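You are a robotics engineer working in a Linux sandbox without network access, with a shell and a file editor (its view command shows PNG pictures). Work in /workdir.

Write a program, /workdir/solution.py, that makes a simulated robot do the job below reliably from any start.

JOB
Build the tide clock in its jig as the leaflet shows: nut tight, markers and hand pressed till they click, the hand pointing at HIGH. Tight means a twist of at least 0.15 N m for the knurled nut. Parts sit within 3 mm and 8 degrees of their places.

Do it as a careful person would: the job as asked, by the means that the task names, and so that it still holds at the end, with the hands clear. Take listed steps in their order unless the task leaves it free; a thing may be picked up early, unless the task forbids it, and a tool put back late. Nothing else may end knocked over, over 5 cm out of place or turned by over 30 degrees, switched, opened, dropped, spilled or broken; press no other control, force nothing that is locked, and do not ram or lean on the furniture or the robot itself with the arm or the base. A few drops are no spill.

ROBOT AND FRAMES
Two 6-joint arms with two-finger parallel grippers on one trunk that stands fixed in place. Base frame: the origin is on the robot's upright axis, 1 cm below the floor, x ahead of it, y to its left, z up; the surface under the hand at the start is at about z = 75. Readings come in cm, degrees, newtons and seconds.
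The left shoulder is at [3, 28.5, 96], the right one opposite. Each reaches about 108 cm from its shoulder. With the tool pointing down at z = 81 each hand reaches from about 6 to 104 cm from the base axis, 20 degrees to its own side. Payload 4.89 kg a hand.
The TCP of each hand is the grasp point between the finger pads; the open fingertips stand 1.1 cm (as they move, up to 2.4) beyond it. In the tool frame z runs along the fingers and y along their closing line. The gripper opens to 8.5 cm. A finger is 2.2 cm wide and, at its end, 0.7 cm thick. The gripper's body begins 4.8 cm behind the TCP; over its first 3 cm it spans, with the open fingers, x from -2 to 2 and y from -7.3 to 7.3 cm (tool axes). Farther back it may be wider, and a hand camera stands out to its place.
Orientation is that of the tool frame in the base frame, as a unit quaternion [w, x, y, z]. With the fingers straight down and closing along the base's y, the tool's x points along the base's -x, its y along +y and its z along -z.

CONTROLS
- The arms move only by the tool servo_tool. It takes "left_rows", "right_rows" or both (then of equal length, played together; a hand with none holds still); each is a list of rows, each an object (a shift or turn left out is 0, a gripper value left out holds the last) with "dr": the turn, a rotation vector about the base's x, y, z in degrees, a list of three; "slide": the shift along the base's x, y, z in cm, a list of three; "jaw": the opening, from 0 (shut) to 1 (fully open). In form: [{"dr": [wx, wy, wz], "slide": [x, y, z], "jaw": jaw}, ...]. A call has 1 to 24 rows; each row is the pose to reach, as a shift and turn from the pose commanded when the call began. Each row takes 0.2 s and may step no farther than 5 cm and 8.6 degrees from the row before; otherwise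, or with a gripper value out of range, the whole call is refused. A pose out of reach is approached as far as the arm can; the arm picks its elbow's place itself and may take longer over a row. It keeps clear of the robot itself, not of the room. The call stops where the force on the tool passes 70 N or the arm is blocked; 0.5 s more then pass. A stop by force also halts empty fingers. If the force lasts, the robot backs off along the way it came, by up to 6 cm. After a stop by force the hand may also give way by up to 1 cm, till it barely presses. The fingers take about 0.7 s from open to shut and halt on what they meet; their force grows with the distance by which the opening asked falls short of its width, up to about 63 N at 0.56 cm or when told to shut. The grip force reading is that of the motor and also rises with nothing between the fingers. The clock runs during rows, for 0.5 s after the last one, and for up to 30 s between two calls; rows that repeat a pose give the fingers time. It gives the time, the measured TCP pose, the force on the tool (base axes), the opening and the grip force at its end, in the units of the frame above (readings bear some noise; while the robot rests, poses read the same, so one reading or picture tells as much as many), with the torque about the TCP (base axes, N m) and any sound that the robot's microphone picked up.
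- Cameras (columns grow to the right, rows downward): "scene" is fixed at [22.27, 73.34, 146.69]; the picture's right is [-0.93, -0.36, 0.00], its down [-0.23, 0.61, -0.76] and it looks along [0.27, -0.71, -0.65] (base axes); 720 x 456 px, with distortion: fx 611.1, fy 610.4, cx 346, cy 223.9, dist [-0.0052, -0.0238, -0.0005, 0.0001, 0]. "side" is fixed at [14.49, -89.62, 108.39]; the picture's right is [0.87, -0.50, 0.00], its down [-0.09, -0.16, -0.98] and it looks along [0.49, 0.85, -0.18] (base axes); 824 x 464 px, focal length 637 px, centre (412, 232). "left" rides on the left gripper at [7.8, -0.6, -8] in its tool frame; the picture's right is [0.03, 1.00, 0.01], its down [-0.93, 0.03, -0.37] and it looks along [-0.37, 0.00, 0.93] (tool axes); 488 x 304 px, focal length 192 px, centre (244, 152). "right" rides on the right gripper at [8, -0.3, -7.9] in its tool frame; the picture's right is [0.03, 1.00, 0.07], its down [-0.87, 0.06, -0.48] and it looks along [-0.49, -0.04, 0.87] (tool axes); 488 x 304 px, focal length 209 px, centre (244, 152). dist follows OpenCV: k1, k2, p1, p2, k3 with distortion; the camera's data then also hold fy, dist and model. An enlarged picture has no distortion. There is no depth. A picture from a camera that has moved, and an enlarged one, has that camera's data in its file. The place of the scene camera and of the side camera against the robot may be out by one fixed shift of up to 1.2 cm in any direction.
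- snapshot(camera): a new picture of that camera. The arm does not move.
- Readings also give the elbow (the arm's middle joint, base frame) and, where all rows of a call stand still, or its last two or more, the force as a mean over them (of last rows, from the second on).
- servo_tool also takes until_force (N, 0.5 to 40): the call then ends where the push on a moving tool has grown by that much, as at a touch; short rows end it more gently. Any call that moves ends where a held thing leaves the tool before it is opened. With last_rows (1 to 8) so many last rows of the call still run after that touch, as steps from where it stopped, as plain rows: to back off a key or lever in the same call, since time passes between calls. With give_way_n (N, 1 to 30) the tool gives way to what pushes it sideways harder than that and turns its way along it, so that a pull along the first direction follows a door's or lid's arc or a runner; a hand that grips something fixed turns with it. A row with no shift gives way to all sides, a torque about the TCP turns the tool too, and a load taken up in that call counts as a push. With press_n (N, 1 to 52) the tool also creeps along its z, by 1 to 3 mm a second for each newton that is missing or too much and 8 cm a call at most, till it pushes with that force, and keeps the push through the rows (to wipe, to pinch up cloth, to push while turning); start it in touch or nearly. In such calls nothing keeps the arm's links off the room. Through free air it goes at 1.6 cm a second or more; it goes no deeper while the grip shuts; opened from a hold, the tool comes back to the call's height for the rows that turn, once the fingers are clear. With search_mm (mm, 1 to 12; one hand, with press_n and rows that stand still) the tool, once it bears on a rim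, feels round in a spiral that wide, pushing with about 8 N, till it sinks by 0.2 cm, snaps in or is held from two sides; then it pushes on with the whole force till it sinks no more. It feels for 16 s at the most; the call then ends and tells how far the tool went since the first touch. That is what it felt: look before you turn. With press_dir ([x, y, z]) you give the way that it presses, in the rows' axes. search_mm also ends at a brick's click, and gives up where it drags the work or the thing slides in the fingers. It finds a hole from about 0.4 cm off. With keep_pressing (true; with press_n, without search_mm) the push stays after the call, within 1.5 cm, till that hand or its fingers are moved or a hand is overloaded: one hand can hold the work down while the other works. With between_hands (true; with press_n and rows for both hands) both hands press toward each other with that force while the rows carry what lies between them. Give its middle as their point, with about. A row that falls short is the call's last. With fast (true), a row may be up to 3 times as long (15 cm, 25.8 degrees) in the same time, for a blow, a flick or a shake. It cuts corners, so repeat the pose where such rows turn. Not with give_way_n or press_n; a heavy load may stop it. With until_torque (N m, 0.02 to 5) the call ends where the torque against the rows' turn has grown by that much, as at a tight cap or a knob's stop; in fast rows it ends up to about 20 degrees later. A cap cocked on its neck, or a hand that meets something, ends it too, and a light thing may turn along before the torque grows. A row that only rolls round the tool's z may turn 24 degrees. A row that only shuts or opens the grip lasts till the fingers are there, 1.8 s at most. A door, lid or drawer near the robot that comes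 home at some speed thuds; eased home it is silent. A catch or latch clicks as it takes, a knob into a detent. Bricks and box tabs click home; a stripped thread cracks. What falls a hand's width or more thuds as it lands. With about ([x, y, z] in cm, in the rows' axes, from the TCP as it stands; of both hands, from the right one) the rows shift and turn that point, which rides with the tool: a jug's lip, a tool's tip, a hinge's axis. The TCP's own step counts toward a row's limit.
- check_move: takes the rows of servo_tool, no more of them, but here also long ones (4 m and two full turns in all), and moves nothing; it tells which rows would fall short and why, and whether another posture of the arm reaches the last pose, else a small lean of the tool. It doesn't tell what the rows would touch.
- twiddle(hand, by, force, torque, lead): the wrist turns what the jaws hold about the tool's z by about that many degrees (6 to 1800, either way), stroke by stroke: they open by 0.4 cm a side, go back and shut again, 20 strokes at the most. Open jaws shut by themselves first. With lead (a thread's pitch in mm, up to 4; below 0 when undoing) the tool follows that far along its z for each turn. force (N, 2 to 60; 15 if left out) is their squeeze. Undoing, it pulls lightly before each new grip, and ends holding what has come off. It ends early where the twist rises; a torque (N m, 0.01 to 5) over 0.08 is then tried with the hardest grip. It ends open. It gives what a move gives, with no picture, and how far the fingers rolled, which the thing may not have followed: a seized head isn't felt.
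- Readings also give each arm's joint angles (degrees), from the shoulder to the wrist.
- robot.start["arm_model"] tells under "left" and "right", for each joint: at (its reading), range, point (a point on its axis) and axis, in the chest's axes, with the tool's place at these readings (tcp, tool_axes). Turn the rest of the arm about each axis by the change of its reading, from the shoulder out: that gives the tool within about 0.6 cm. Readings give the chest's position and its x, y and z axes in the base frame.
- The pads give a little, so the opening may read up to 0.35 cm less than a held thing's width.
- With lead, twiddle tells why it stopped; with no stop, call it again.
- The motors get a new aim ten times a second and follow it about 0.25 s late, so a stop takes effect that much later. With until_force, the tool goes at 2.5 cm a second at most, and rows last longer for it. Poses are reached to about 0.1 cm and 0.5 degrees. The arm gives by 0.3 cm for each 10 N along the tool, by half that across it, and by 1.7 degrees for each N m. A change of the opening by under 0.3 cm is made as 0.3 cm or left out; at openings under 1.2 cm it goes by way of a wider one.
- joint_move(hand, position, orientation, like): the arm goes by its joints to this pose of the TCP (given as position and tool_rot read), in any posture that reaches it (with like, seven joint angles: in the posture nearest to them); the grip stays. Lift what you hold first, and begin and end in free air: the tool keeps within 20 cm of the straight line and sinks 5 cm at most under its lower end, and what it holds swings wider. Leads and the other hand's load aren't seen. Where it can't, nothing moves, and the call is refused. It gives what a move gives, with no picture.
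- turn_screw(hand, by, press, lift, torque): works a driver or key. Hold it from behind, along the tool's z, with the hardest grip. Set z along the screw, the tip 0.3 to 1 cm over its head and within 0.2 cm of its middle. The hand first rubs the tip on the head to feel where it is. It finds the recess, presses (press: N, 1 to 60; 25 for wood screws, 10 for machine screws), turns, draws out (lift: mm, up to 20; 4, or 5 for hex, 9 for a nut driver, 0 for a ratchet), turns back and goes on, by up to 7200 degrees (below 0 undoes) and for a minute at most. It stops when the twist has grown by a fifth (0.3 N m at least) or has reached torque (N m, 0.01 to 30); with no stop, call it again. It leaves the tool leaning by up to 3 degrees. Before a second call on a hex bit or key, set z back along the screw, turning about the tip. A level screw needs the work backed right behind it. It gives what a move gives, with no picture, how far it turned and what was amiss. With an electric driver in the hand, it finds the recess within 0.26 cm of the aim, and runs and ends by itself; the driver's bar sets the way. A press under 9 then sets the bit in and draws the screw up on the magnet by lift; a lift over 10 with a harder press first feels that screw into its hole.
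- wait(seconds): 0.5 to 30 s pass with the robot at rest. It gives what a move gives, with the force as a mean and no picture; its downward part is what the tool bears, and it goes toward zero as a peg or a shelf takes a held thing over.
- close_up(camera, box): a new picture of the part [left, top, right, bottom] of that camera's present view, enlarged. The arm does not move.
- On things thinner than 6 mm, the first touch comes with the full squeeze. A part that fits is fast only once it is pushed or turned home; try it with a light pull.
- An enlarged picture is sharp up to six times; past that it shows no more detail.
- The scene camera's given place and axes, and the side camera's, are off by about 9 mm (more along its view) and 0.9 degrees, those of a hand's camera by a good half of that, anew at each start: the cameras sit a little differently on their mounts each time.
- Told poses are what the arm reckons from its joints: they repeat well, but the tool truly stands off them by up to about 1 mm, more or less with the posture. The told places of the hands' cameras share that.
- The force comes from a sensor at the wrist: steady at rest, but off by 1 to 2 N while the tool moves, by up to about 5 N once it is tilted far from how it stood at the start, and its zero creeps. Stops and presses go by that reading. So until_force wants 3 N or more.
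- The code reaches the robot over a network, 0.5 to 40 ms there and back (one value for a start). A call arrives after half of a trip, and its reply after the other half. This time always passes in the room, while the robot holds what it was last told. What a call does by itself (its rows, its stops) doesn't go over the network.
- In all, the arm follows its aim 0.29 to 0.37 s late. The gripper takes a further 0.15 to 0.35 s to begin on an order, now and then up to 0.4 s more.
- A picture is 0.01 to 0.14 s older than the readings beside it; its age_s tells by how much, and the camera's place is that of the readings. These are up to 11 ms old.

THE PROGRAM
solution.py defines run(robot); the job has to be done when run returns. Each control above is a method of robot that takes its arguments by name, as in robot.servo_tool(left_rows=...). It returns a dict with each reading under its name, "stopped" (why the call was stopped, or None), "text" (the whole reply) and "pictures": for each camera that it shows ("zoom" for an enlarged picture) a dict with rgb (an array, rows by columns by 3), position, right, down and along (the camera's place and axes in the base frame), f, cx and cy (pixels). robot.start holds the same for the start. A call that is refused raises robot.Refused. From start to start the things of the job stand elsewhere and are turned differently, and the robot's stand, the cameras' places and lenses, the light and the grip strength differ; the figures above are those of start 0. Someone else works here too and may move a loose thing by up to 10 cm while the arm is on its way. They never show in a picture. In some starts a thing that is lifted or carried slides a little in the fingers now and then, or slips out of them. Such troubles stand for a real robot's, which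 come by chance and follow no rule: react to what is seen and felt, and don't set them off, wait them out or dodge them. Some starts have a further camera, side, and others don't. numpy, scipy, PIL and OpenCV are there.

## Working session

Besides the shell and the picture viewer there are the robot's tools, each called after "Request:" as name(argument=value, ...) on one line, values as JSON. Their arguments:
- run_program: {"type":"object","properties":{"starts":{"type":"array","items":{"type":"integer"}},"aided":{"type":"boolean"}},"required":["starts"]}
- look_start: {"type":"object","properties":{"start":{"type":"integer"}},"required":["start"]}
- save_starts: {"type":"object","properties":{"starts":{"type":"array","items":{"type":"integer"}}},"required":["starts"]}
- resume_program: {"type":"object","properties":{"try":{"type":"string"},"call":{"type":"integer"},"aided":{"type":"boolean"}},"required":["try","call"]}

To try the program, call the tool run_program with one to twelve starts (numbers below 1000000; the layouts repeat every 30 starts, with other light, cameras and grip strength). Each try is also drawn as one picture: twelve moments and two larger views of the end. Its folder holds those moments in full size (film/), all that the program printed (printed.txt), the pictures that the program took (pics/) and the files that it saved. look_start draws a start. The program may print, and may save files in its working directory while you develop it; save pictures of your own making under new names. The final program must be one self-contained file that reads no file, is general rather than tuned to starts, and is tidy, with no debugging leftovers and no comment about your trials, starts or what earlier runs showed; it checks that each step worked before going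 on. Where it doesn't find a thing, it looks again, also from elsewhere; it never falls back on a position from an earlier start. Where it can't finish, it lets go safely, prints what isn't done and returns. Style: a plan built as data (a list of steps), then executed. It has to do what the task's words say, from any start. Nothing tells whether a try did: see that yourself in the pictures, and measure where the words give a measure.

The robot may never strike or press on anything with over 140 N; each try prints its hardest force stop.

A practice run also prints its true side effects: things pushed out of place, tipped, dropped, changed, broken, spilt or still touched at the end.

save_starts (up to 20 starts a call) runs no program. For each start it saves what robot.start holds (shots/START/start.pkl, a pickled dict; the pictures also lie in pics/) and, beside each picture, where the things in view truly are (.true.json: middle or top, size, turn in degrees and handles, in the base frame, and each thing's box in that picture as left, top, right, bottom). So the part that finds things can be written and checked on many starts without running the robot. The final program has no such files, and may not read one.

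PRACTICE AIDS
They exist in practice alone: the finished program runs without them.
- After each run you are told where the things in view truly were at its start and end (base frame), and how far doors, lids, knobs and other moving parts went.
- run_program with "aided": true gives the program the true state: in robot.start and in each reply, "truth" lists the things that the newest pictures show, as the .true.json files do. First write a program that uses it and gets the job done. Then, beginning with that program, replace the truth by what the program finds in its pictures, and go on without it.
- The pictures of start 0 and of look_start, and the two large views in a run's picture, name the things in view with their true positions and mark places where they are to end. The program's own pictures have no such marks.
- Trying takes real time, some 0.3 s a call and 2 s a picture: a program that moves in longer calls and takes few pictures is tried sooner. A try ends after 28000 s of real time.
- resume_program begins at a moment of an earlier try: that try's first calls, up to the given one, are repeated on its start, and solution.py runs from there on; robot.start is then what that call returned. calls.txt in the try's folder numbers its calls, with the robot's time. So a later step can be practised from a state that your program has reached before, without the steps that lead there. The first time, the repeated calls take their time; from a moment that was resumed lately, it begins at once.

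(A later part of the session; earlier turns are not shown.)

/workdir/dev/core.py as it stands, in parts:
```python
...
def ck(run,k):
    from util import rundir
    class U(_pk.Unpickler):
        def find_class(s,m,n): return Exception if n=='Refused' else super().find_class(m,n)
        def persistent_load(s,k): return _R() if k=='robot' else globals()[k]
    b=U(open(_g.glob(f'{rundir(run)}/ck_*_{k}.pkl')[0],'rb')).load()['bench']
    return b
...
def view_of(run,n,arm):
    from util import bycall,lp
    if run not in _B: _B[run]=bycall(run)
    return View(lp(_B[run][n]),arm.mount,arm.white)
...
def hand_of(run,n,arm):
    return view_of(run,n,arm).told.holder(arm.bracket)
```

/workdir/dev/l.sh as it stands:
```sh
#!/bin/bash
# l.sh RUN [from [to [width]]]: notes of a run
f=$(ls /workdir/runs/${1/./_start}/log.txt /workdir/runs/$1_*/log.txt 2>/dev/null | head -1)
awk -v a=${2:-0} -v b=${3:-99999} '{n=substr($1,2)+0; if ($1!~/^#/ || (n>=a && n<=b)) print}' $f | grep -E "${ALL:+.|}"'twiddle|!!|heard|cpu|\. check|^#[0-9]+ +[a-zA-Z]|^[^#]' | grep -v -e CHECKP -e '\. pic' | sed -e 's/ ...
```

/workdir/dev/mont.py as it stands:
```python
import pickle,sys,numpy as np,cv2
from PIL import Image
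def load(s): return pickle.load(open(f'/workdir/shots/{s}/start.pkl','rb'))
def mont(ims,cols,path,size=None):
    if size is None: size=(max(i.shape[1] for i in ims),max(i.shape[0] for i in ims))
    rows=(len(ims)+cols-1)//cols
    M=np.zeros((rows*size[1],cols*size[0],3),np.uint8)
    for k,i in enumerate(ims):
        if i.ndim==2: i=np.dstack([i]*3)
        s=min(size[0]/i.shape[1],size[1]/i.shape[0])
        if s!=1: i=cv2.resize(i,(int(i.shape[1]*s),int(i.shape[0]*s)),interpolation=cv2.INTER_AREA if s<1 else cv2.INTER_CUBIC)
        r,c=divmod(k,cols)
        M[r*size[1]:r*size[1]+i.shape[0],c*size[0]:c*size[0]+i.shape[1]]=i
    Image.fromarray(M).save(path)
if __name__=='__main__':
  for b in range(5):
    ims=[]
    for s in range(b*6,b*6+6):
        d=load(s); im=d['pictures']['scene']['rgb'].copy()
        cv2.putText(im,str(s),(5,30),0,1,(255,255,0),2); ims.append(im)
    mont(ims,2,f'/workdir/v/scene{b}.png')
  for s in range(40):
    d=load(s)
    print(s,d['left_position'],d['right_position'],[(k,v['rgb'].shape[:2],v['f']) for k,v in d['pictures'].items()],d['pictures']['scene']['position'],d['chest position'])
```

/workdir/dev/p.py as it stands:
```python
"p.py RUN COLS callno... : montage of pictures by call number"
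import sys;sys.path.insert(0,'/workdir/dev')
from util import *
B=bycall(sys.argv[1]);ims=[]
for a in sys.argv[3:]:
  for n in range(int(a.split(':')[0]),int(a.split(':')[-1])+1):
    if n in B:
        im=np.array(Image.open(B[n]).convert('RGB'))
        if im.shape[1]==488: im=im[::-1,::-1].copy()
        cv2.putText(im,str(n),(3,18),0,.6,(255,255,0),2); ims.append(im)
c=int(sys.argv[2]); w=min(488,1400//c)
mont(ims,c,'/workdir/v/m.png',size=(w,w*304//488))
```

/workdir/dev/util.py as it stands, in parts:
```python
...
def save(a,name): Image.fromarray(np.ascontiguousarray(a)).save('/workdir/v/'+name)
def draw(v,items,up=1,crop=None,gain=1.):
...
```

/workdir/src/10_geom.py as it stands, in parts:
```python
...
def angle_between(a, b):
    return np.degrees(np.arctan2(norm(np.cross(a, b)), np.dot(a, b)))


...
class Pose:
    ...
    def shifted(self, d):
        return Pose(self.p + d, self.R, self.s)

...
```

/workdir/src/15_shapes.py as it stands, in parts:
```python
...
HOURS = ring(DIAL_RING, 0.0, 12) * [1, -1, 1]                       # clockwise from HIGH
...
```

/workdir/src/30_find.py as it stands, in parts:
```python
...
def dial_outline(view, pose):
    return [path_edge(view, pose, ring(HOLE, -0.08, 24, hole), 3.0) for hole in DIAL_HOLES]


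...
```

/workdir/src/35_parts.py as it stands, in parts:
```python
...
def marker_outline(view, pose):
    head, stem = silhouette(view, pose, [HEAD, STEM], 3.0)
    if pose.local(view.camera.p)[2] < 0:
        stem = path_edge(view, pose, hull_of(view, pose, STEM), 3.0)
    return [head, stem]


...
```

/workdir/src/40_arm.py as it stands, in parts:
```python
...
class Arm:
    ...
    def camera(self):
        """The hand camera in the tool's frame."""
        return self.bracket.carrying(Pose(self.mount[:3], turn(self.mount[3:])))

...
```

```bash
cd /workdir && cat src/20_view.py src/35_parts.py
```

```text
# ---------------------------------------------------------------- pictures


class View:
    """A picture with its camera; `mount` corrects its told place and axes, `white` is its tint of grey."""

    def __init__(self, picture, mount=None, white=0.0):
        self.rgb = np.asarray(picture["rgb"], np.float32)
        self.told = Pose(picture["position"], Rotation.from_matrix(
            np.array([picture["right"], picture["down"], picture["along"]]).T).as_matrix())
        self.f = float(picture["f"])
        self.centre = np.array([picture["cx"], picture["cy"]], float) - 0.5
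        self.size = np.array(self.rgb.shape[1::-1])
        self.mount, self.white = np.zeros(6) if mount is None else mount, white
        self.hidden = np.zeros(self.rgb.shape[:2], np.uint8)
        self.smooth = cv2.GaussianBlur(self.rgb, (0, 0), 0.8)

    @property
    def camera(self):
        return self.told.carrying(Pose(self.mount[:3], turn(self.mount[3:])))

    def hues(self):
        """The picture with its colours stressed over its shading."""
        logs = np.log(self.smooth + 10.0)
        return 80.0 * (logs - 0.5 * logs.mean(-1, keepdims=True))

    def darkness(self):
        return -self.smooth.mean(-1)

    def reduced(self, factor):
        """The same view with fewer pixels."""
        size = self.size // factor
        rgb, hidden = (cv2.resize(image[:size[1] * factor, :size[0] * factor], size, interpolation=cv2.INTER_AREA)
                       for image in (self.rgb, self.hidden))
        cx, cy = (self.centre + 0.5) / factor
        view = View(dict(zip(("right", "down", "along"), self.told.R.T), position=self.told.p,
                         rgb=rgb, f=self.f / factor, cx=cx, cy=cy), self.mount, self.white)
        view.hidden = hidden
        return view

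    def project(self, points):
        c = self.camera.local(points)
        return self.centre + self.f * c[..., :2] / np.maximum(c[..., 2:], 0.5)

    def rays(self, uv):
        d = (np.asarray(uv, float) - self.centre) / self.f
        return unit(np.concatenate([d, np.ones_like(d[..., :1])], -1) @ self.camera.R.T)

    def on_plane(self, uv, point, normal=Z):
        eye, rays = self.camera.p, self.rays(uv)
        return eye + rays * (np.dot(point - eye, normal) / (rays @ normal))[..., None]

    def pixels_per_cm(self, point):
        return self.f / max(self.camera.local(point)[2], 1.0)

    def hide(self, points, margin=2):
        """Marks what the convex body with these corners covers."""
        hull = cv2.convexHull(np.clip(self.project(points), -2e4, 2e4).round().astype(np.int32))
        cv2.fillConvexPoly(self.hidden, hull, 1)
        cv2.polylines(self.hidden, [hull], True, 1, 2 * margin + 1)

    def shows(self, uv):
        inside = ((uv > 1) & (uv < self.size - 2)).all(-1)
        ij = np.clip(np.nan_to_num(uv), 0, self.size - 1).round().astype(int)
        return inside & (self.hidden[ij[..., 1], ij[..., 0]] == 0)

    def sample(self, uv, image=None):
        image = self.smooth if image is None else image
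        grid = np.asarray(uv, np.float32).reshape(-1, uv.shape[-2], 2)
        out = cv2.remap(image, grid, None, cv2.INTER_LINEAR, borderMode=cv2.BORDER_REPLICATE)
        return out.reshape(uv.shape[:-1] + image.shape[2:])

    def flat(self, frame, xs, ys):
        """The picture laid onto the x-y plane of a frame (rows along x), and where it is valid."""
        grid = np.stack(np.broadcast_arrays(xs[:, None], ys[None, :], 0.0), -1)
        uv = self.project(frame.world(grid))
        return self.sample(uv), self.shows(uv)

    def edges(self, uv, normals, reach, image=None):
        """The distance along each normal to the strongest colour edge, and its strength.

        With a one-channel image, only a fall of its value along the normal counts.
        """
        steps = np.arange(-reach - 2, reach + 2.1, 0.5)
        line = uv[:, None] + steps[None, :, None] * normals[:, None]
        along = (normals[:, ::-1] * [1, -1])[:, None]
        values = sum(self.sample(line + k * along, image) for k in (-1.5, 0, 1.5)) / 3
        fall = contrast(values[:, :-4] - values[:, 4:])
        steps = steps[2:-2]
        best = (fall * np.exp(-0.4 * (steps / reach) ** 2))[:, 1:-1].argmax(1) + 1
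        rows = np.arange(len(uv))
        before, peak, after = (fall[rows, best + k] for k in (-1, 0, 1))
        shift = np.clip(0.25 * (after - before) / np.maximum(2 * peak - before - after, 1e-6), -0.5, 0.5)
        offset = steps[best] + shift
        found = self.shows(uv + offset[:, None] * normals) & (np.abs(offset) <= reach)
        return offset, np.maximum(peak, 0) * found


def path_edge(view, pose, corners, spacing=5.0, closed=True):
    """Points along a line of a thing, with the picture's normals.

    For a loop that runs anticlockwise as the camera sees it, they point outward.
    """
    a = np.asarray(corners, float)
    b = np.roll(a, -1, 0)
    if not closed:
        a, b = a[:-1], b[:-1]
    run = view.project(pose.world(b)) - view.project(pose.world(a))
    length = np.r_[0, np.cumsum(norm(run, axis=1))]
    count = int(np.clip(length[-1] / spacing, 12 if closed else 3, 240))
    at = (np.arange(count) + 0.5) * length[-1] / count
    k = np.clip(np.searchsorted(length, at) - 1, 0, len(a) - 1)
    share = ((at - length[k]) / np.maximum(length[k + 1] - length[k], 1e-9))[:, None]
    return a[k] + share * (b[k] - a[k]), unit(run[k][:, ::-1] * [-1, 1])


def hull_of(view, pose, body):
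    """The corners of a convex body that make up its outline in the picture."""
    uv = view.project(pose.world(body)).astype(np.float32)
    return body[cv2.convexHull(uv, clockwise=True, returnPoints=False)[:, 0]]


def depth_in(view, pose, body, uv):
    """How many pixels inside the outline of a convex body these pixels lie."""
    a = view.project(pose.world(hull_of(view, pose, body)))
    normals = unit((np.roll(a, -1, 0) - a)[:, ::-1] * [-1, 1])
    return ((a * normals).sum(1) - uv @ normals.T).min(-1)


def silhouette(view, pose, bodies, spacing=4.0):
    """The outer outline of several convex bodies, as a list of edges."""
    edges = []
    for body in bodies:
        local, normals = path_edge(view, pose, hull_of(view, pose, body), spacing)
        uv = view.project(pose.world(local))
        keep = np.ones(len(uv), bool)
        for other in bodies:
            if other is not body:
                keep &= depth_in(view, pose, other, uv) < -1.5
        edges.append((local[keep], normals[keep]))
    return edges


def settle(residual, spread, start=None, rounds=4):
    """Robust least squares; `spread` is each unknown's prior deviation (0: fixed)."""
    spread = np.asarray(spread, float)
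    free = np.flatnonzero(spread)
    x = np.zeros(len(spread)) if start is None else start.copy()
    for _ in range(rounds):
        r = residual(x)
        J = np.stack([(residual(x + 1e-4 * np.eye(len(x))[i]) - r) * 1e4 for i in free], 1)
        w = 1 / (1 + r ** 2) ** 1.5
        prior = 1 / spread[free] ** 2
        x[free] -= np.linalg.solve(J.T @ (J * w[:, None]) + np.diag(prior), J.T @ (w * r) + prior * x[free])
    return x


def fit(views, pose, outline, spread, reaches=(8, 4, 2, 2), layer="smooth", is_round=False):
    """Draws a thing's outline onto the edges in the pictures.

    `spread` bounds the seven changes of Pose.nudged; a round thing is not spun about its
    axis. Returns the pose and the share of the visible outline that lies on an edge.
    """
    def nudged(d):
        return pose.nudged(np.r_[d[:3], d[3:6] - is_round * pose.axis * (pose.axis @ d[3:6]), d[6]])

    x, share = np.zeros(7), 0.0
    for reach in reaches:
        now, matches, total = nudged(x), [], 0
        for view in views:
            local, normals = (np.vstack(part) for part in zip(*outline(view, now)))
            uv = view.project(now.world(local))
            seen = view.shows(uv)
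            if not seen.any():
                continue
            local, normals, uv = local[seen], normals[seen], uv[seen]
            offset, strength = view.edges(uv, normals, reach, getattr(view, layer))
            ok = strength > 4.5
            total += len(ok)
            matches.append((view, local[ok], normals[ok], (uv + offset[:, None] * normals)[ok]))
        if sum(len(m[1]) for m in matches) < 8:
            return now, 0.0

        def misses(d, matches=matches):
            moved = nudged(d)
            return np.concatenate([((v.project(moved.world(local)) - to) * n).sum(1) for v, local, n, to in matches])

        tolerance = max(1.0, reach / 2)
        x = settle(lambda d: misses(d) / tolerance, spread, x, 3)
        share = (np.abs(misses(x)) < max(1.2, 0.04 * views[0].pixels_per_cm(pose.p))).sum() / total
    return nudged(x), share


def snap(view, pose, outline, reach, layer="smooth"):
    """Slides a thing level, by up to `reach` cm, to where its outline meets the most edges."""
    local, normals = (np.vstack(part) for part in zip(*outline(view, pose)))
    uv = view.project(pose.world(local))
    keep = np.flatnonzero(view.shows(uv))
    if len(keep) < 8:
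        return pose, 0.0
    keep = keep[::1 + len(keep) // 160]
    best, pixels = np.zeros(2), reach * view.pixels_per_cm(pose.p)
    stride = max(1.0, pixels / 20)
    for span, step in ((pixels, stride), (stride, 0.75)):
        steps = np.arange(-(span // step), span // step + 1) * step
        shifts = best + box(steps, steps, (0,))[:, :2]
        score = edginess(view, uv[keep] + shifts[:, None], normals[keep] * max(1.0, 0.7 * step), layer)
        best = shifts[score.argmax()]
    return Pose(view.on_plane(view.project(pose.p) + best, pose.p), pose.R, pose.s), score.max()


def edginess(view, uv, across, layer):
    """How strongly the colour changes across each row of outline pixels."""
    image = getattr(view, layer)
    return np.sqrt(np.clip(contrast(view.sample(uv - across, image) - view.sample(uv + across, image)), 0, 60)).mean(1)


def evidence(views, pose, outline, layer):
    """How well the whole outline is borne out by the pictures."""
    scores = []
    for view in views:
        local, normals = (np.vstack(part) for part in zip(*outline(view, pose)))
        uv = view.project(pose.world(local))
        seen = view.shows(uv)
        scores.append(edginess(view, uv[None, seen], 1.2 * normals[seen], layer)[0] if seen.any() else 0.0)
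    return np.mean(scores)


def meeting_point(views, points):
    """Where the lines from the cameras through these points come closest."""
    rays = [unit(point - view.camera.p) for view, point in zip(views, points)]
    across = [1.001 * np.eye(3) - np.outer(ray, ray) for ray in rays]
    return np.linalg.solve(sum(across), sum(a @ point for a, point in zip(across, points)))


def contrast(fall):
    """The strength of colour differences; one-channel differences keep their sign."""
    if fall.ndim < 3:
        return fall
    grey = fall.mean(-1, keepdims=True)
    return np.sqrt(grey[..., 0] ** 2 + 3 * ((fall - grey) ** 2).sum(-1))


def tint(rgb):
    """The logarithms of red and of blue over green."""
    logs = np.log(np.asarray(rgb, np.float32) + 4.0)
    return logs[..., [0, 2]] - logs[..., [1]]


def chroma(shade):
    """A tint as a complex number: its angle is the hue, its length the depth of the colour."""
    rgb = np.insert(np.exp(shade), 1, 1.0, axis=-1)
    return rgb @ np.exp(2j * np.pi * np.arange(3) / 3) / rgb.max(-1)


def square(half, z=0.0):
    return np.array([[-half, -half, z], [half, -half, z], [half, half, z], [-half, half, z]])


# ---------------------------------------------------------------- finding the small parts


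class Spot:
    """Something small on the bench; it has a name once it has been made out."""

    def __init__(self, p, shade, strength, name=None):
        self.p, self.tint, self.strength = p, shade, strength
        self.name, self.seat, self.vain_looks = name, None, 0

    def doubt(self, name):
        """How unlikely it is to be the part of this name; a marker may show by its stem alone."""
        if self.name:
            return -1.0 if self.name == name else np.inf
        off = unlikeness(self.tint, name)
        if "marker" in name:
            off = min(off, 0.9 + unlikeness(self.tint, "stem"))
        return off + 8 * max(0.0, 0.36 - self.strength) + 0.7 * self.vain_looks


class Part:
    """A part of the kit; while it is held, `grip` is its pose in the tool's frame.

    Once it has been brought over its `seat`, `clicks` is the count of those heard until then.
    """

    def __init__(self, kind, pose, colour=None):
        self.kind, self.pose, self.colour = kind, pose, colour
        self.grip = self.seat = self.clicks = None
        self.fitted = False

    @property
    def name(self):
        return " ".join(filter(None, (self.colour, self.kind)))

    @property
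    def middle(self):
        return self.pose.world(MIDDLES[self.kind])


def marker_outline(view, pose):
    head, stem = silhouette(view, pose, [HEAD, STEM], 3.0)
    if pose.local(view.camera.p)[2] < 0:
        stem = path_edge(view, pose, hull_of(view, pose, STEM), 3.0)
    return [head, stem]


def head_outline(view, pose):
    return silhouette(view, pose, [HEAD], 3.0)


def nut_outline(view, pose):
    top = NUT_THICK - 0.03 if pose.local(view.camera.p)[2] > 0 else 0.03
    return silhouette(view, pose, [NUT], 9.0) + [path_edge(view, pose, ring(radius, top), 3.0)
                                                 for radius in (HOLE - 0.02, NUT_RADIUS - 0.02)]


def washer_outline(view, pose):
    return [path_edge(view, pose, ring(radius, WASHER_THICK - 0.03), 3.0) for radius in (HOLE, WASHER_RADIUS)]


def hand_outline(view, pose):
    return silhouette(view, pose, BODIES["hand"], 3.0)


def movement_outline(view, pose):
    return silhouette(view, pose, [CASE, HANGER, THREAD])[:2] + silhouette(view, pose, [THREAD, SPINDLE])


OUTLINES = {"marker": marker_outline, "nut": nut_outline, "washer": washer_outline, "hand": hand_outline,
            "movement": movement_outline}


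def fit_part(views, kind, pose, spread, reaches, outline=None):
    """Flat parts show best as they are; those with deep shadows show best by their hue."""
    layer = "hues" if kind in ("marker", "movement") else "smooth"
    return fit(views, pose, outline or OUTLINES[kind], spread, reaches, layer, kind in ("marker", "nut", "washer"))


def disc_mean(image, radius):
    disc = cv2.getStructuringElement(cv2.MORPH_ELLIPSE, (2 * radius + 1, 2 * radius + 1))
    return cv2.filter2D(image, -1, disc / disc.sum())


def spots_in(view, middle, half):
    """The patches of a small part's size that differ from their surroundings, on the level of a point."""
    cell = 0.1
    steps = np.arange(-half - 2.0, half + 2.0, cell)
    image, valid = view.flat(Pose(middle), steps, steps)
    core, fine = (np.dstack([tint(mean) - view.white, 0.3 * np.log(mean.mean(-1) + 4)]).astype(np.float32)
                  for mean in (disc_mean(image, 7), disc_mean(image, 2)))
    around = ring(15, 0, 12)[:, :2].round().astype(int)
    gaps = [norm(core - np.roll(fine, shift, (0, 1)), axis=-1) for shift in around]
    rough = cv2.GaussianBlur(np.sort(gaps, 0)[1:5].mean(0), (0, 0), 2.5)
    inner = ndimage.minimum_filter(valid, 21) & (np.abs(steps) < half) & (np.abs(steps) < half)[:, None]
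    nearby = np.argwhere(np.ones((13, 13))) - 6
    spots = []
    peaks = (rough == ndimage.maximum_filter(rough, 15)) & (rough > 0.1)
    peaks[len(steps) // 2, len(steps) // 2] = True
    for peak in np.argwhere(peaks & inner):
        centres = (peak + nearby)[:, None, ::-1]
        outside = view.sample(centres + around, fine)
        inside = np.array([view.sample(centres + ring(radius, 0, 8)[:, :2], fine) for radius in (4.2, 7.2)])
        gaps = np.sort(norm(inside[:, :, :, None] - outside[:, None], axis=-1), -1)[..., 1:5].mean(-1)
        strength = np.sort(gaps, -1)[..., :3].mean(-1)
        which, best = np.unravel_index(strength.argmax(), strength.shape)
        if strength.max() > 0.14:
            weights = np.maximum(strength[which] - 0.85 * strength.max(), 0)
            place = steps[0] + cell * (peak + np.average(nearby, 0, weights))
            spots.append(Spot(middle + [*place, 0], np.median(inside[which, best, :, :2], 0), strength.max()))
    return [spot for spot in spots
            if not any(same_spot(spot, other) and other.strength > spot.strength for other in spots)]


def same_spot(one, other, within=1.3):
    return norm((one.p - other.p)[:2]) < within and norm(one.tint - other.tint) < 0.25 + 0.45 * norm(one.tint)


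def unlikeness(shade, name):
    """How far a tint is from that of a part; strong colours vary more, and mostly in depth."""
    usual = chroma(TINTS[name])
    off = (chroma(shade) - usual) * np.exp(-1j * np.angle(usual))
    leeway = np.where(off.real > 0, 0.4, 0.8) if abs(usual) > 0.2 else 1.0
    return np.hypot(leeway * off.real, off.imag) / (0.15 + 0.2 * abs(usual))


def marker_colour(shade):
    return min((name for name in TINTS if "marker" in name), key=lambda name: unlikeness(shade, name)).split()[0]


def tint_at(view, points):
    return tint(view.sample(view.project(points)).mean(0)) - view.white


def pointer_heading(view, foot):
    """The direction in which it is reddest around the foot of the hand's hub."""
    ways = ring(1.0, 0.0, 180)
    shades = [tint_at(view, foot + 0.2 * Z + np.linspace(2.2, 4.6, 12)[:, None] * way) for way in ways]
    return heading(ways[np.argmax(np.array(shades) @ [1.0, 0.2])])


def postures(kind, view, middle):
    """The ways in which a part may be lying."""
    if kind == "hand":
        yaw = pointer_heading(view, middle - MIDDLES[kind])
        return [turn(Z * yaw) @ turn(X * roll) for roll in range(0, 360, 45)]
    tilts = {"marker": (0, 65, 90, 120, 180), "nut": (0, 90), "washer": (0,)}[kind]
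    return [turn(Z * yaw) @ turn(Y * tilt) for tilt in tilts for yaw in range(0, 360, 30 if tilt % 180 else 360)]


def head_colour(view, pose):
    uv = view.project(pose.world(ring(0.6, 0.6, 16)))
    if pose.local(view.camera.p)[2] < 0:
        uv = uv[np.argsort(depth_in(view, pose, STEM, uv))[:8]]
    return marker_colour(tint(view.sample(uv).mean(0)) - view.white)


def make_out(views, spot, scale):
    """The small part that a spot turns out to be in close views, or None."""
    sightings = [min((seen for seen in spots_in(view, spot.p, 1.8) if same_spot(spot, seen, 2.5)), default=spot,
                     key=lambda seen: norm(seen.p - spot.p) - 3 * seen.strength) for view in views]
    if all(seen is spot for seen in sightings):
        spot.strength = min(spot.strength, 0.2)
    middle = meeting_point(views, [seen.p for seen in sightings])
    shade = np.mean([seen.tint for seen in sightings], 0)
    coarse = [view.reduced(max(1, round(view.pixels_per_cm(middle) / 20))) for view in views]
    spread, fits = (0.3, 0.3, 0.3, 15, 15, 15, 0), []
    for piece in {name.split()[-1] for name in TINTS if unlikeness(shade, name) < 2.0}:
        kind, anchor = ("marker", -Z * STEM_LENGTH / 2) if piece == "stem" else (piece, MIDDLES[piece])
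        for R in postures(kind, views[0], middle):
            pose, share = fit_part(coarse, kind, Pose(middle - scale * R @ anchor, R, scale), spread, (5, 3, 2))
            fits.append((evidence(coarse, pose, OUTLINES[kind], "hues") * share ** 0.5, kind, pose))
    if not fits:
        return None
    _, kind, pose = max(fits, key=lambda found: found[0])
    pose, share = fit_part(views, kind, pose, spread, (5, 3, 2))
    lean = pose.tilt - 90 * round(pose.tilt / 90)
    level = pose.turned_about(MIDDLES[kind], turn(unit(np.cross(pose.axis, Z)) * lean) @ pose.R)
    level, level_share = fit_part(views, kind, level, (0.2, 0.2, 0.2, 0, 0, 5, 0), (6, 4, 3, 2))
    if abs(lean) < 20 and level_share > share - (0.15 if abs(lean) < 9 else 0.06):
        pose, share = level, level_share
    note("made out", kind, pose, share, shade)
    if share < 0.64 - 0.07 * spot.vain_looks:
        return None
    return Part(kind, pose, head_colour(views[0], pose) if kind == "marker" else None)
```

```bash
cd /workdir/dev && cat > k1.py <<'E'
exec(open('/workdir/dev/core.py').read())
from util import *
run='029.67'
b=ck(run,11);arm=b.right
ims=[]
seat=b.seat(HOURS[4]); print(seat,b.dial,arm.dial,b.left.dial)
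for n in (430,508):
    v=view_of(run,n,arm)
    hand=hand_of(run,n,arm);print(hand, v.camera.p)
    pose=seat.shifted(Z*3.15)
    print(angle_between(v.camera.p-pose.p,Z))
    ims.append(draw(v,[(pose,marker_outline(v,pose)),(b.dial,dial_outline(v,b.dial))],up=2,gain=1.5))
save(np.vstack(ims),'m.png')
E
python k1.py
```

```text
<[55.3   3.8  77.68] yaw5.0 tilt0.0> <[58.4  10.46 77.68] yaw5.0 tilt0.0> <[58.4  10.46 77.68] yaw5.0 tilt0.0> None
<[54.33  5.23 82.8 ] axis-54.7 tilt128.2> [52.921  5.961 94.432]
13.273667233986735
<[54.31  5.23 82.76] axis-54.9 tilt127.9> [52.921  6.055 94.393]
13.564382807801216
```

View /workdir/v/m.png

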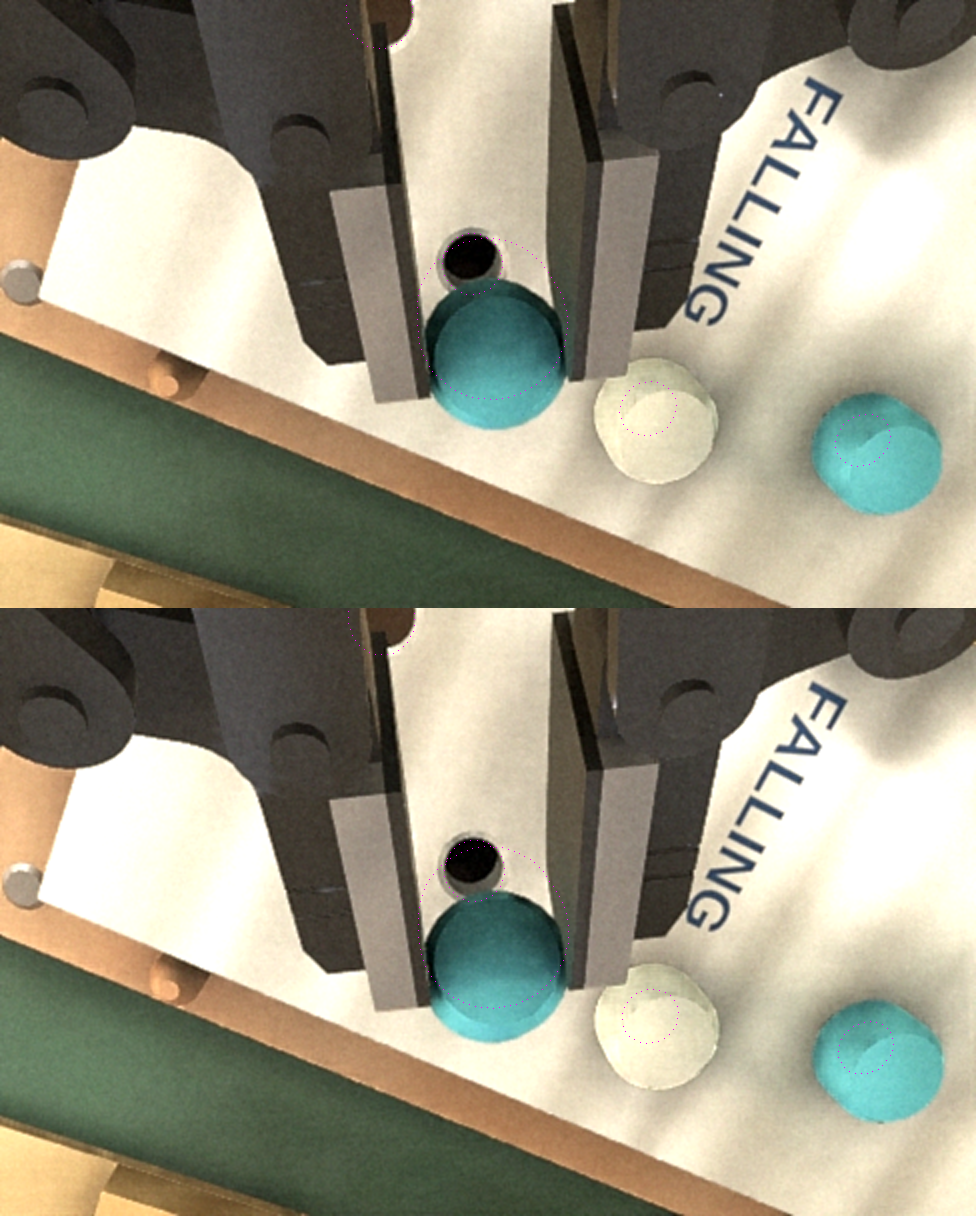

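```bash
cd /workdir && cat > dev/k2.py <<'E'
import glob,re,numpy as np
rows=[]
for f in sorted(glob.glob('/workdir/runs/0[12]*/log.txt')):
    run=f.split('/')[-2]
    if int(run[:3])<19: continue
    L=open(f).read().splitlines()
    for i,l in enumerate(L):
        m=re.match(r'#(\d+) regauge (.*?) \[(.*?)\] (\S+) (\S+)',l)
        if m:
            d=np.array(m[3].split(),float)
            tilt=None
            for k in range(i-1,max(i-5,0),-1):
                t=re.search(r'bring.*tilt([\d.]+)',L[k])
                if t: tilt=float(t[1]);break
            felt=[]
            for k in range(i+1,len(L)):
                if ' regauge ' in L[k] or 'STEP' in L[k]: break
                t=re.match(r'#\d+ felt \[.*?\] \[.*?\] (\S+)',L[k])
                if t: felt.append(float(t[1]))
            rows.append((run,int(m[1]),m[2],d,float(m[4]),float(m[5]),tilt,felt))
print(len(rows))
for r in rows:
    if r[5]<0.62 or np.linalg.norm(r[3])>0.15 or len(r[7])!=1: print(r[0],r[1],r[2],r[3],r[4],r[5],r[6],len(r[7]),r[7][:3])
import collections
G=collections.defaultdict(list)
for r in rows:
    if r[5]>.5 and r[7]: G[(r[2].split()[-1],r[6] is not None and r[6]>170)].append([*r[3],r[4],r[5],r[7][-1]])
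np.set_printoptions(precision=3,suppress=True,linewidth=200)
for k,v in G.items():
    v=np.array(v);print(k,len(v),'\n  mean',v.mean(0),'sd',v.std(0),'\n  min',v.min(0),'max',v.max(0))
import pickle;pickle.dump(rows,open('/workdir/dev/regauges.pkl','wb'))
E
python dev/k2.py; ls runs | tr '\n' ' '
```

```text
696
019_start31 169 washer [-0.07  0.03 -0.06] 1.007 0.51 180.0 1 [0.363]
020_start31 170 washer [-0.12 -0.03 -0.11] 1.044 0.782 180.0 1 [0.363]
020_start32 556 aqua marker [0.13 0.   0.12] 0.975 1.0 127.9 1 [0.442]
020_start32 688 hand [-0.02 -0.18 -0.02] 0.997 0.592 179.7 1 [0.0]
020_start35 168 washer [-0.11 -0.02 -0.11] 1.04 0.839 179.9 1 [0.475]
020_start35 315 white marker [ 0.03 -0.02  0.03] 0.953 0.548 179.9 1 [0.074]
021_start40 348 white marker [ 0.03 -0.02  0.02] 0.998 0.574 128.2 1 [0.46]
021_start40 649 hand [ 0.14 -0.03  0.1 ] 0.976 0.85 179.9 1 [-0.272]
021_start41 66 movement [ 0.2  -0.02  0.14] 0.944 0.836 179.8 3 [0.778, 0.799, 0.209]
021_start65 171 washer [-0.11 -0.04 -0.1 ] 1.047 0.823 180.0 1 [0.378]
021_start65 266 white marker [-0.15 -0.01 -0.12] 0.996 0.938 179.7 1 [0.059]
021_start65 515 green marker [-0.15  0.   -0.11] 0.963 0.918 134.8 1 [0.491]
021_start66 517 green marker [-0.12  0.04 -0.09] 0.973 0.958 179.8 1 [0.069]
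022_start41 722 hand [-0.12 -0.14 -0.1 ] 1.01 0.723 179.9 1 [0.079]
022_start42 174 washer [-0.11 -0.04 -0.1 ] 1.048 0.802 180.0 1 [0.362]
022_start45 760 hand [-0.16 -0.05 -0.13] 0.958 0.94 180.0 1 [-0.185]
022_start47 744 hand [-0.12 -0.07 -0.09] 0.962 0.855 172.8 5 [0.604, 0.644, 0.635]
022_start48 528 aqua marker [0.12 0.01 0.09] 0.985 0.843 142.1 1 [0.346]
022_start48 609 aqua marker [ 0.15 -0.06  0.12] 0.985 0.863 128.0 1 [0.534]
022_start48 642 hand [-0.24  0.02 -0.18] 0.914 0.821 179.9 1 [-0.113]
022_start49 615 hand [0.09 0.15 0.08] 0.988 0.714 179.7 5 [1.011, 1.021, 1.011]
022_start50 671 hand [0.03 0.16 0.03] 1.01 0.571 180.0 1 [-0.005]
024_start41 652 hand [-0.07 -0.13 -0.06] 1.012 0.828 179.9 1 [-0.218]
025_start43 594 green marker [-0.12 -0.06 -0.09] 0.959 0.953 179.2 1 [0.044]
025_start58 410 white marker [ 0.06 -0.02  0.05] 0.995 0.6 128.1 1 [0.448]
029_start60 540 aqua marker [0.12 0.02 0.1 ] 0.97 0.909 179.8 1 [-0.071]
029_start64 66 movement [-0.13  0.02 -0.1 ] 0.979 0.773 179.9 1 [-0.014]
029_start64 650 hand [-0.14  0.06 -0.11] 0.996 0.941 176.6 1 [-0.116]
029_start67 430 aqua marker [ 0.1  -0.02  0.06] 1.134 0.298 128.2 17 [1.07, 1.099, 1.089]
029_start67 508 aqua marker [ 0.05 -0.09  0.02] 1.111 0.347 128.2 6 [0.932, 0.86, 0.77]
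029_start67 611 aqua marker [0.   0.01 0.01] 0.965 0.85 135.0 17 [1.285, 1.054, 1.028]
029_start67 902 hand [0.09 0.13 0.07] 1.008 0.787 180.0 1 [-0.129]
029_start68 579 aqua marker [-0.04 -0.   -0.02] 0.975 0.817 142.0 2 [1.031, 0.467]
029_start68 646 hand [0.02 0.16 0.  ] 1.009 0.866 180.0 1 [-0.147]
029_start87 189 washer [ 0.    0.03 -0.  ] 1.079 0.677 179.9 3 [0.819, 0.789, 0.589]
029_start87 492 aqua marker [0.01 0.01 0.01] 0.978 0.705 142.0 3 [0.938, 0.938, 0.45]
('movement', True) 43 
  mean [-0.019  0.008 -0.013  0.98   0.882 -0.046] sd [0.049 0.016 0.036 0.008 0.058 0.066] 
  min [-0.13  -0.03  -0.1    0.944  0.754 -0.234] max [0.2   0.05  0.14  0.998 0.975 0.209]
('washer', True) 45 
  mean [-0.044 -0.01  -0.041  1.037  0.821  0.329] sd [0.044 0.032 0.037 0.022 0.084 0.068] 
  min [-0.12  -0.1   -0.11   1.004  0.51   0.181] max [0.08  0.07  0.06  1.084 0.948 0.589]
('nut', True) 46 
  mean [-0.004 -0.007 -0.006  1.014  0.834  0.038] sd [0.025 0.034 0.019 0.014 0.057 0.076] 
  min [-0.05  -0.08  -0.04   0.981  0.694 -0.1  ] max [0.1   0.09  0.07  1.029 0.919 0.196]
('marker', True) 300 
  mean [-0.014 -0.005 -0.009  0.972  0.916  0.068] sd [0.04  0.031 0.032 0.011 0.079 0.053] 
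  min [-0.15  -0.08  -0.12   0.921  0.548 -0.175] max [0.12  0.09  0.1   0.998 1.    0.183]
('movement', False) 4 
  mean [ 0.007 -0.003  0.008  0.987  0.833 -0.026] sd [0.061 0.022 0.046 0.002 0.047 0.034] 
  min [-0.08  -0.03  -0.06   0.983  0.758 -0.076] max [0.09  0.03  0.07  0.989 0.88  0.019]
('marker', False) 216 
  mean [ 0.007 -0.002  0.007  0.982  0.876  0.436] sd [0.042 0.028 0.034 0.014 0.08  0.085] 
  min [-0.15  -0.07  -0.11   0.939  0.574  0.085] max [0.15  0.1   0.12  1.076 1.    1.042]
('hand', True) 37 
  mean [-0.023 -0.009 -0.016  0.983  0.848 -0.117] sd [0.078 0.084 0.06  0.04  0.104 0.13 ] 
  min [-0.24  -0.18  -0.18   0.893  0.571 -0.285] max [0.14  0.16  0.1   1.051 1.    0.153]
('washer', False) 1 
  mean [0.04  0.02  0.04  1.015 0.85  0.262] sd [0. 0. 0. 0. 0. 0.] 
  min [0.04  0.02  0.04  1.015 0.85  0.262] max [0.04  0.02  0.04  1.015 0.85  0.262]
('hand', False) 2 
  mean [ 0.045 -0.065  0.03   1.03   0.875 -0.218] sd [0.025 0.015 0.02  0.007 0.016 0.008] 
  min [ 0.02  -0.08   0.01   1.022  0.86  -0.226] max [ 0.07  -0.05   0.05   1.037  0.891 -0.211]
003_start0 004_start0 005_start0 005_start1 005_start2 006_start0 007_start0 008_start0 008_start1 009_start0 010_start0 011_start0 012_start0 012_start2 012_start27 013_start0 014_start0 015_start0 016_start0 017_start0 018_start0 019_start31 019_start32 019_start33 019_start34 019_start35 019_start36 020_start31 020_start32 020_start33 020_start34 020_start35 020_start36 021_start37 021_start38 021_start39 021_start40 021_start41 021_start61 021_start65 021_start66 022_start41 022_start42 022_start43 022_start44 022_start45 022_start46 022_start47 022_start48 022_start49 022_start50 023_start61 024_start41 025_start43 025_start44 025_start51 025_start52 025_start53 025_start54 025_start55 025_start56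 025_start57 025_start58 025_start59 027_start57 028_start57 029_start60 029_start62 029_start63 029_start64 029_start67 029_start68 029_start69 029_start70 029_start86 029_start87 
```

```bash
cd /workdir && dev/l.sh 029.67 596 760 200 | grep -v '!! \.' | cut -c1-200; python dev/p.py 029.67 3 596:700;  ALL=1 dev/l.sh 029.67 604 625 120
```

```text
#601 made out marker <[ 47.57 -32.45 74.35] axis16 tilt90.0> 0.965 [-0.64 0.12]
#604 take aqua marker <[ 47.57 -32.45 74.35] axis16 tilt90.0> right <[ 49.55 -31.9 75.97] axis-164 tilt135.0> 6.174 2.910 True
#605 stands aqua marker [-0.02 0.04 0. ] 1.000
#607 gripped 1.760 1.810
#610 bring aqua marker <[53.98 2.89 79.77] axis35 tilt135.0>
#611 regauge aqua marker [0. 0.01 0.01] 0.965 0.850
#611 seat [0.02 0.02 0.01] 0.302
#617 felt [0. 0. 0.] [0.12 0.06 0. ] 1.285 0.600 [ 3.4 0.4 11.2]
#620 felt [0.22 0. 0. ] [0.22 0. 0. ] 1.054 0.600 [-0.8 -0.7 8.7]
#623 felt [0.11 0.19 0. ] [0.11 0.19 0. ] 1.028 0.600 [-0.6 -0.1 8.4]
#629 felt [-0.11 0.19 0. ] [-0.04 0.3 0. ] 1.056 0.600 [1.4 1.6 9.6]
#634 felt [-0.22 0. 0. ] [-0.15 0.02 0. ] 1.146 0.600 [ 0.7 0.8 12. ]
#637 felt [-0.11 -0.19 0. ] [-0.11 -0.19 0. ] 1.047 0.600 [-0.5 -0.4 10.1]
#640 felt [ 0.11 -0.19 0. ] [ 0.11 -0.19 0. ] 1.047 0.600 [-0.2 -0.7 9.5]
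#643 felt [0.45 0. 0. ] [0.45 0. 0. ] 1.047 0.600 [-0.9 -1. 8.7]
#646 felt [0.36 0.26 0. ] [0.36 0.26 0. ] 1.061 0.600 [-0.7 -0.7 8.5]
#649 felt [0.14 0.43 0. ] [0.14 0.43 0. ] 1.059 0.600 [-1.1 -0.6 8.8]
#652 felt [-0.14 0.43 0. ] [-0.14 0.43 0. ] 1.070 0.600 [-1.3 -0.4 8.5]
#658 felt [-0.36 0.26 0. ] [-0.24 0.41 0. ] 1.109 0.600 [ 1.9 1.6 10.7]
#664 felt [-0.45 0. 0. ] [-0.51 -0.08 0. ] 1.055 0.306 [-0.5 0.9 12. ]
#667 felt [-0.36 -0.26 0. ] [-0.36 -0.26 0. ] 1.038 0.600 [-0.7 -0.7 9.1]
#673 felt [-0.14 -0.43 0. ] [-0.06 -0.31 0. ] 1.028 0.600 [0. 0. 9.2]
#679 felt [ 0.14 -0.43 0. ] [ 0.31 -0.21 0. ] 1.107 0.600 [ 2.1 3.4 10.5]
#682 felt [ 0.36 -0.26 0. ] [ 0.36 -0.26 0. ] 1.042 0.600 [-0.6 -1.3 8.8]
#685 bring aqua marker <[53.99 2.88 79.8 ] axis35 tilt135.0>
#686 regauge aqua marker [-0.01 0.01 -0. ] 0.973 0.833
#686 seat [ 0.01 -0.01 0. ] 0.207
#690 felt [0. 0. 0.] [-0.04 0.01 0. ] 0.379 0.296 [0.2 0. 2.7]
#696 proud 0.071
#700 pressed -0.027
#701 STEP press the aqua marker in at 5 o'clock
#704 stands marker [0. 0. 0.] 0.000
#704 stands marker [-0.01 -0.01 0. ] 0.864
#704 stands marker [0. 0. 0.] 0.000
#704 stands marker [0. 0. 0.] 0.000
#704 stands marker [0. 0. 0.] 0.000
#704 stands marker [0. 0. 0.] 0.000
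#704 stands marker [0. 0. 0.] 0.000
#707 stands marker [0.03 0.03 0. ] 0.722
#707 stands marker [0.04 0.04 0. ] 0.889
#707 stands marker [0. 0.04 0. ] 0.778
#707 stands marker [0. 0. 0.] 0.000
#713 made out marker <[53.52 1.49 78.64] axis129 tilt90.0> 0.942 [-0.6 0.1]
#715 take aqua marker <[53.52 1.49 78.64] axis129 tilt90.0> right <[52.83 1.24 80.65] yaw-140.6 tilt180.0> -7.677 3.602 False
#716 stands aqua marker [-0.01 0.02 0. ] 0.989
#718 gripped 2.480 1.810
#721 lay down aqua marker <[ 47.47 -32.47 74.47] axis90 tilt89.8>
#731 made out marker <[ 47.55 -32.43 74.35] axis91 tilt90.0> 0.983 [-0.63 0.12]
#734 take aqua marker <[ 47.55 -32.43 74.35] axis91 tilt90.0> right <[ 47.52 -30.27 75.85] axis-89 tilt128.0> 9.830 2.910 True
#735 stands aqua marker [-0.04 0.01 0. ] 1.000
#737 gripped 1.760 1.810
#740 bring aqua marker <[53.52 5.3 79.83] axis140 tilt142.1>
#741 regauge aqua marker [0. 0.02 0. ] 0.990 0.842
#741 seat [0.01 0.02 0. ] 0.422
#745 felt [0. 0. 0.] [0. 0. 0.] 0.445 0.370 [-0.8 -1. 3.5]
#751 proud 0.092
#755 pressed -0.046
#756 STEP press the green marker in at 7 o'clock
#759 take green marker <[ 55.51 -12.23 75.14] yaw0.0 tilt0.0> right <[ 55.51 -12.23 77.8 ] yaw-135.0 tilt180.0> 8.515 2.910 True
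#760 stands green marker [0.01 0.04 0. ] 0.789
#604 !! . t915.6 R[ 49.55 -31.85 78.94] F[-0.8 0.8 -0.3] T[-0.11 0.01 0.16] w2.88 g0.1 {'stops so far': '1, the hardest 
#604 take aqua marker <[ 47.57 -32.45 74.35] axis16 tilt90.0> right <[ 49.55 -31.9 75.97] axis-164 tilt135.0> 6.174 2.91
#605 stands aqua marker [-0.02 0.04 0. ] 1.000
#606 !! . t918.8 {'until_force': 4} R[ 49.57 -31.84 75.95] F[-1.4 0.6 -0.4] T[-0.08 -0.04 0.13] w2.88 g0.0 {'stops so fa
#607 !! . t920.0 R[ 49.57 -31.84 75.95] F[-1.4 0.7 -0.1] T[-0.08 -0.07 0.14] w1.76 g19.8 {'stops so far': '1, the hardes
#607 gripped 1.760 1.810
#608 !! . t922.2 R[ 49.57 -31.87 79.15] F[-1. 0.8 -1.2] T[-0.16 0.07 0.12] w1.76 g19.7 {'stops so far': '1, the hardest 
#610 !! . t926.2 R[53.97 2.93 82.91] F[ 2.7 -2.2 -0.8] T[0.27 0.13 0.3 ] w1.76 g20.0 {'stops so far': '1, the hardest at
#610 bring aqua marker <[53.98 2.89 79.77] axis35 tilt135.0>
#611 regauge aqua marker [0. 0.01 0.01] 0.965 0.850
#611 seat [0.02 0.02 0.01] 0.302
#612 !! . t928.2 R[53.99 2.91 81.68] F[ 2.6 -2. -0.3] T[0.23 0.17 0.27] w1.76 g19.6 {'stops so far': '1, the hardest at 
#613 !! . t929.6 R[54.02 2.91 81.21] F[ 2.9 -1.6 3. ] T[0.18 0.13 0.29] w1.76 g19.5 {'stops so far': '1, the hardest at 
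#614 !! . t931.3 R[54.13 2.92 81.13] F[ 4.7 -0.4 15.8] T[ 0.17 -0.05 0.31] w1.76 g19.8 {'stops so far': '1, the hardest 
#615 !! . t932.3 R[54.14 2.92 81.12] F[ 4.9 -0.6 15.9] T[ 0.18 -0.04 0.32] w1.76 g19.9 {'stops so far': '1, the hardest 
#616 !! . t933.3 R[54.14 2.92 81.12] F[ 5. -0.7 15.9] T[ 0.18 -0.04 0.32] w1.76 g19.6 {'stops so far': '1, the hardest a
#617 !! . t934.3 R[54.29 2.94 81.05] F[ 6.3 -1.2 14.2] T[ 0.1 -0.04 0.29] w1.76 g19.5 {'stops so far': '1, the hardest a
#617 felt [0. 0. 0.] [0.12 0.06 0. ] 1.285 0.600 [ 3.4 0.4 11.2]
#618 !! . t935.6 R[54.12 2.9 81.26] F[ 2.8 -2.1 -1. ] T[0.27 0.14 0.28] w1.76 g19.8 {'stops so far': '1, the hardest at 
#619 !! . t936.8 R[54.21 2.84 81.09] F[ 2.3 -2. -0.6] T[0.24 0.11 0.25] w1.76 g19.3 {'stops so far': '1, the hardest at 
#620 !! . t938.4 R[54.18 2.83 80.83] F[ 1.5 -2.7 8.1] T[ 0.31 -0.01 0.25] w1.76 g19.8 {'stops so far': '1, the hardest a
#620 felt [0.22 0. 0. ] [0.22 0. 0. ] 1.054 0.600 [-0.8 -0.7 8.7]
#621 !! . t939.6 R[54.22 2.83 81.32] F[ 2.5 -2.3 -1.3] T[0.33 0.08 0.28] w1.76 g20.0 {'stops so far': '1, the hardest at
#622 !! . t940.9 R[54.12 3.01 81.03] F[ 2.5 -2.5 -0.8] T[0.33 0.13 0.31] w1.76 g19.6 {'stops so far': '1, the hardest at
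#623 !! . t942.5 R[54.13 3.01 80.8 ] F[ 1.9 -2.6 7.6] T[0.37 0.01 0.31] w1.76 g20.0 {'stops so far': '1, the hardest at 
#623 felt [0.11 0.19 0. ] [0.11 0.19 0. ] 1.028 0.600 [-0.6 -0.1 8.4]
#624 !! . t943.7 R[54.12 3. 81.37] F[ 2.4 -2.4 -1.2] T[0.32 0.08 0.29] w1.76 g19.6 {'stops so far': '1, the hardest at 8
#625 !! . t944.9 R[53.91 3.01 81.07] F[ 2.8 -2.2 -0.8] T[0.27 0.16 0.3 ] w1.76 g19.7 {'stops so far': '1, the hardest at
```

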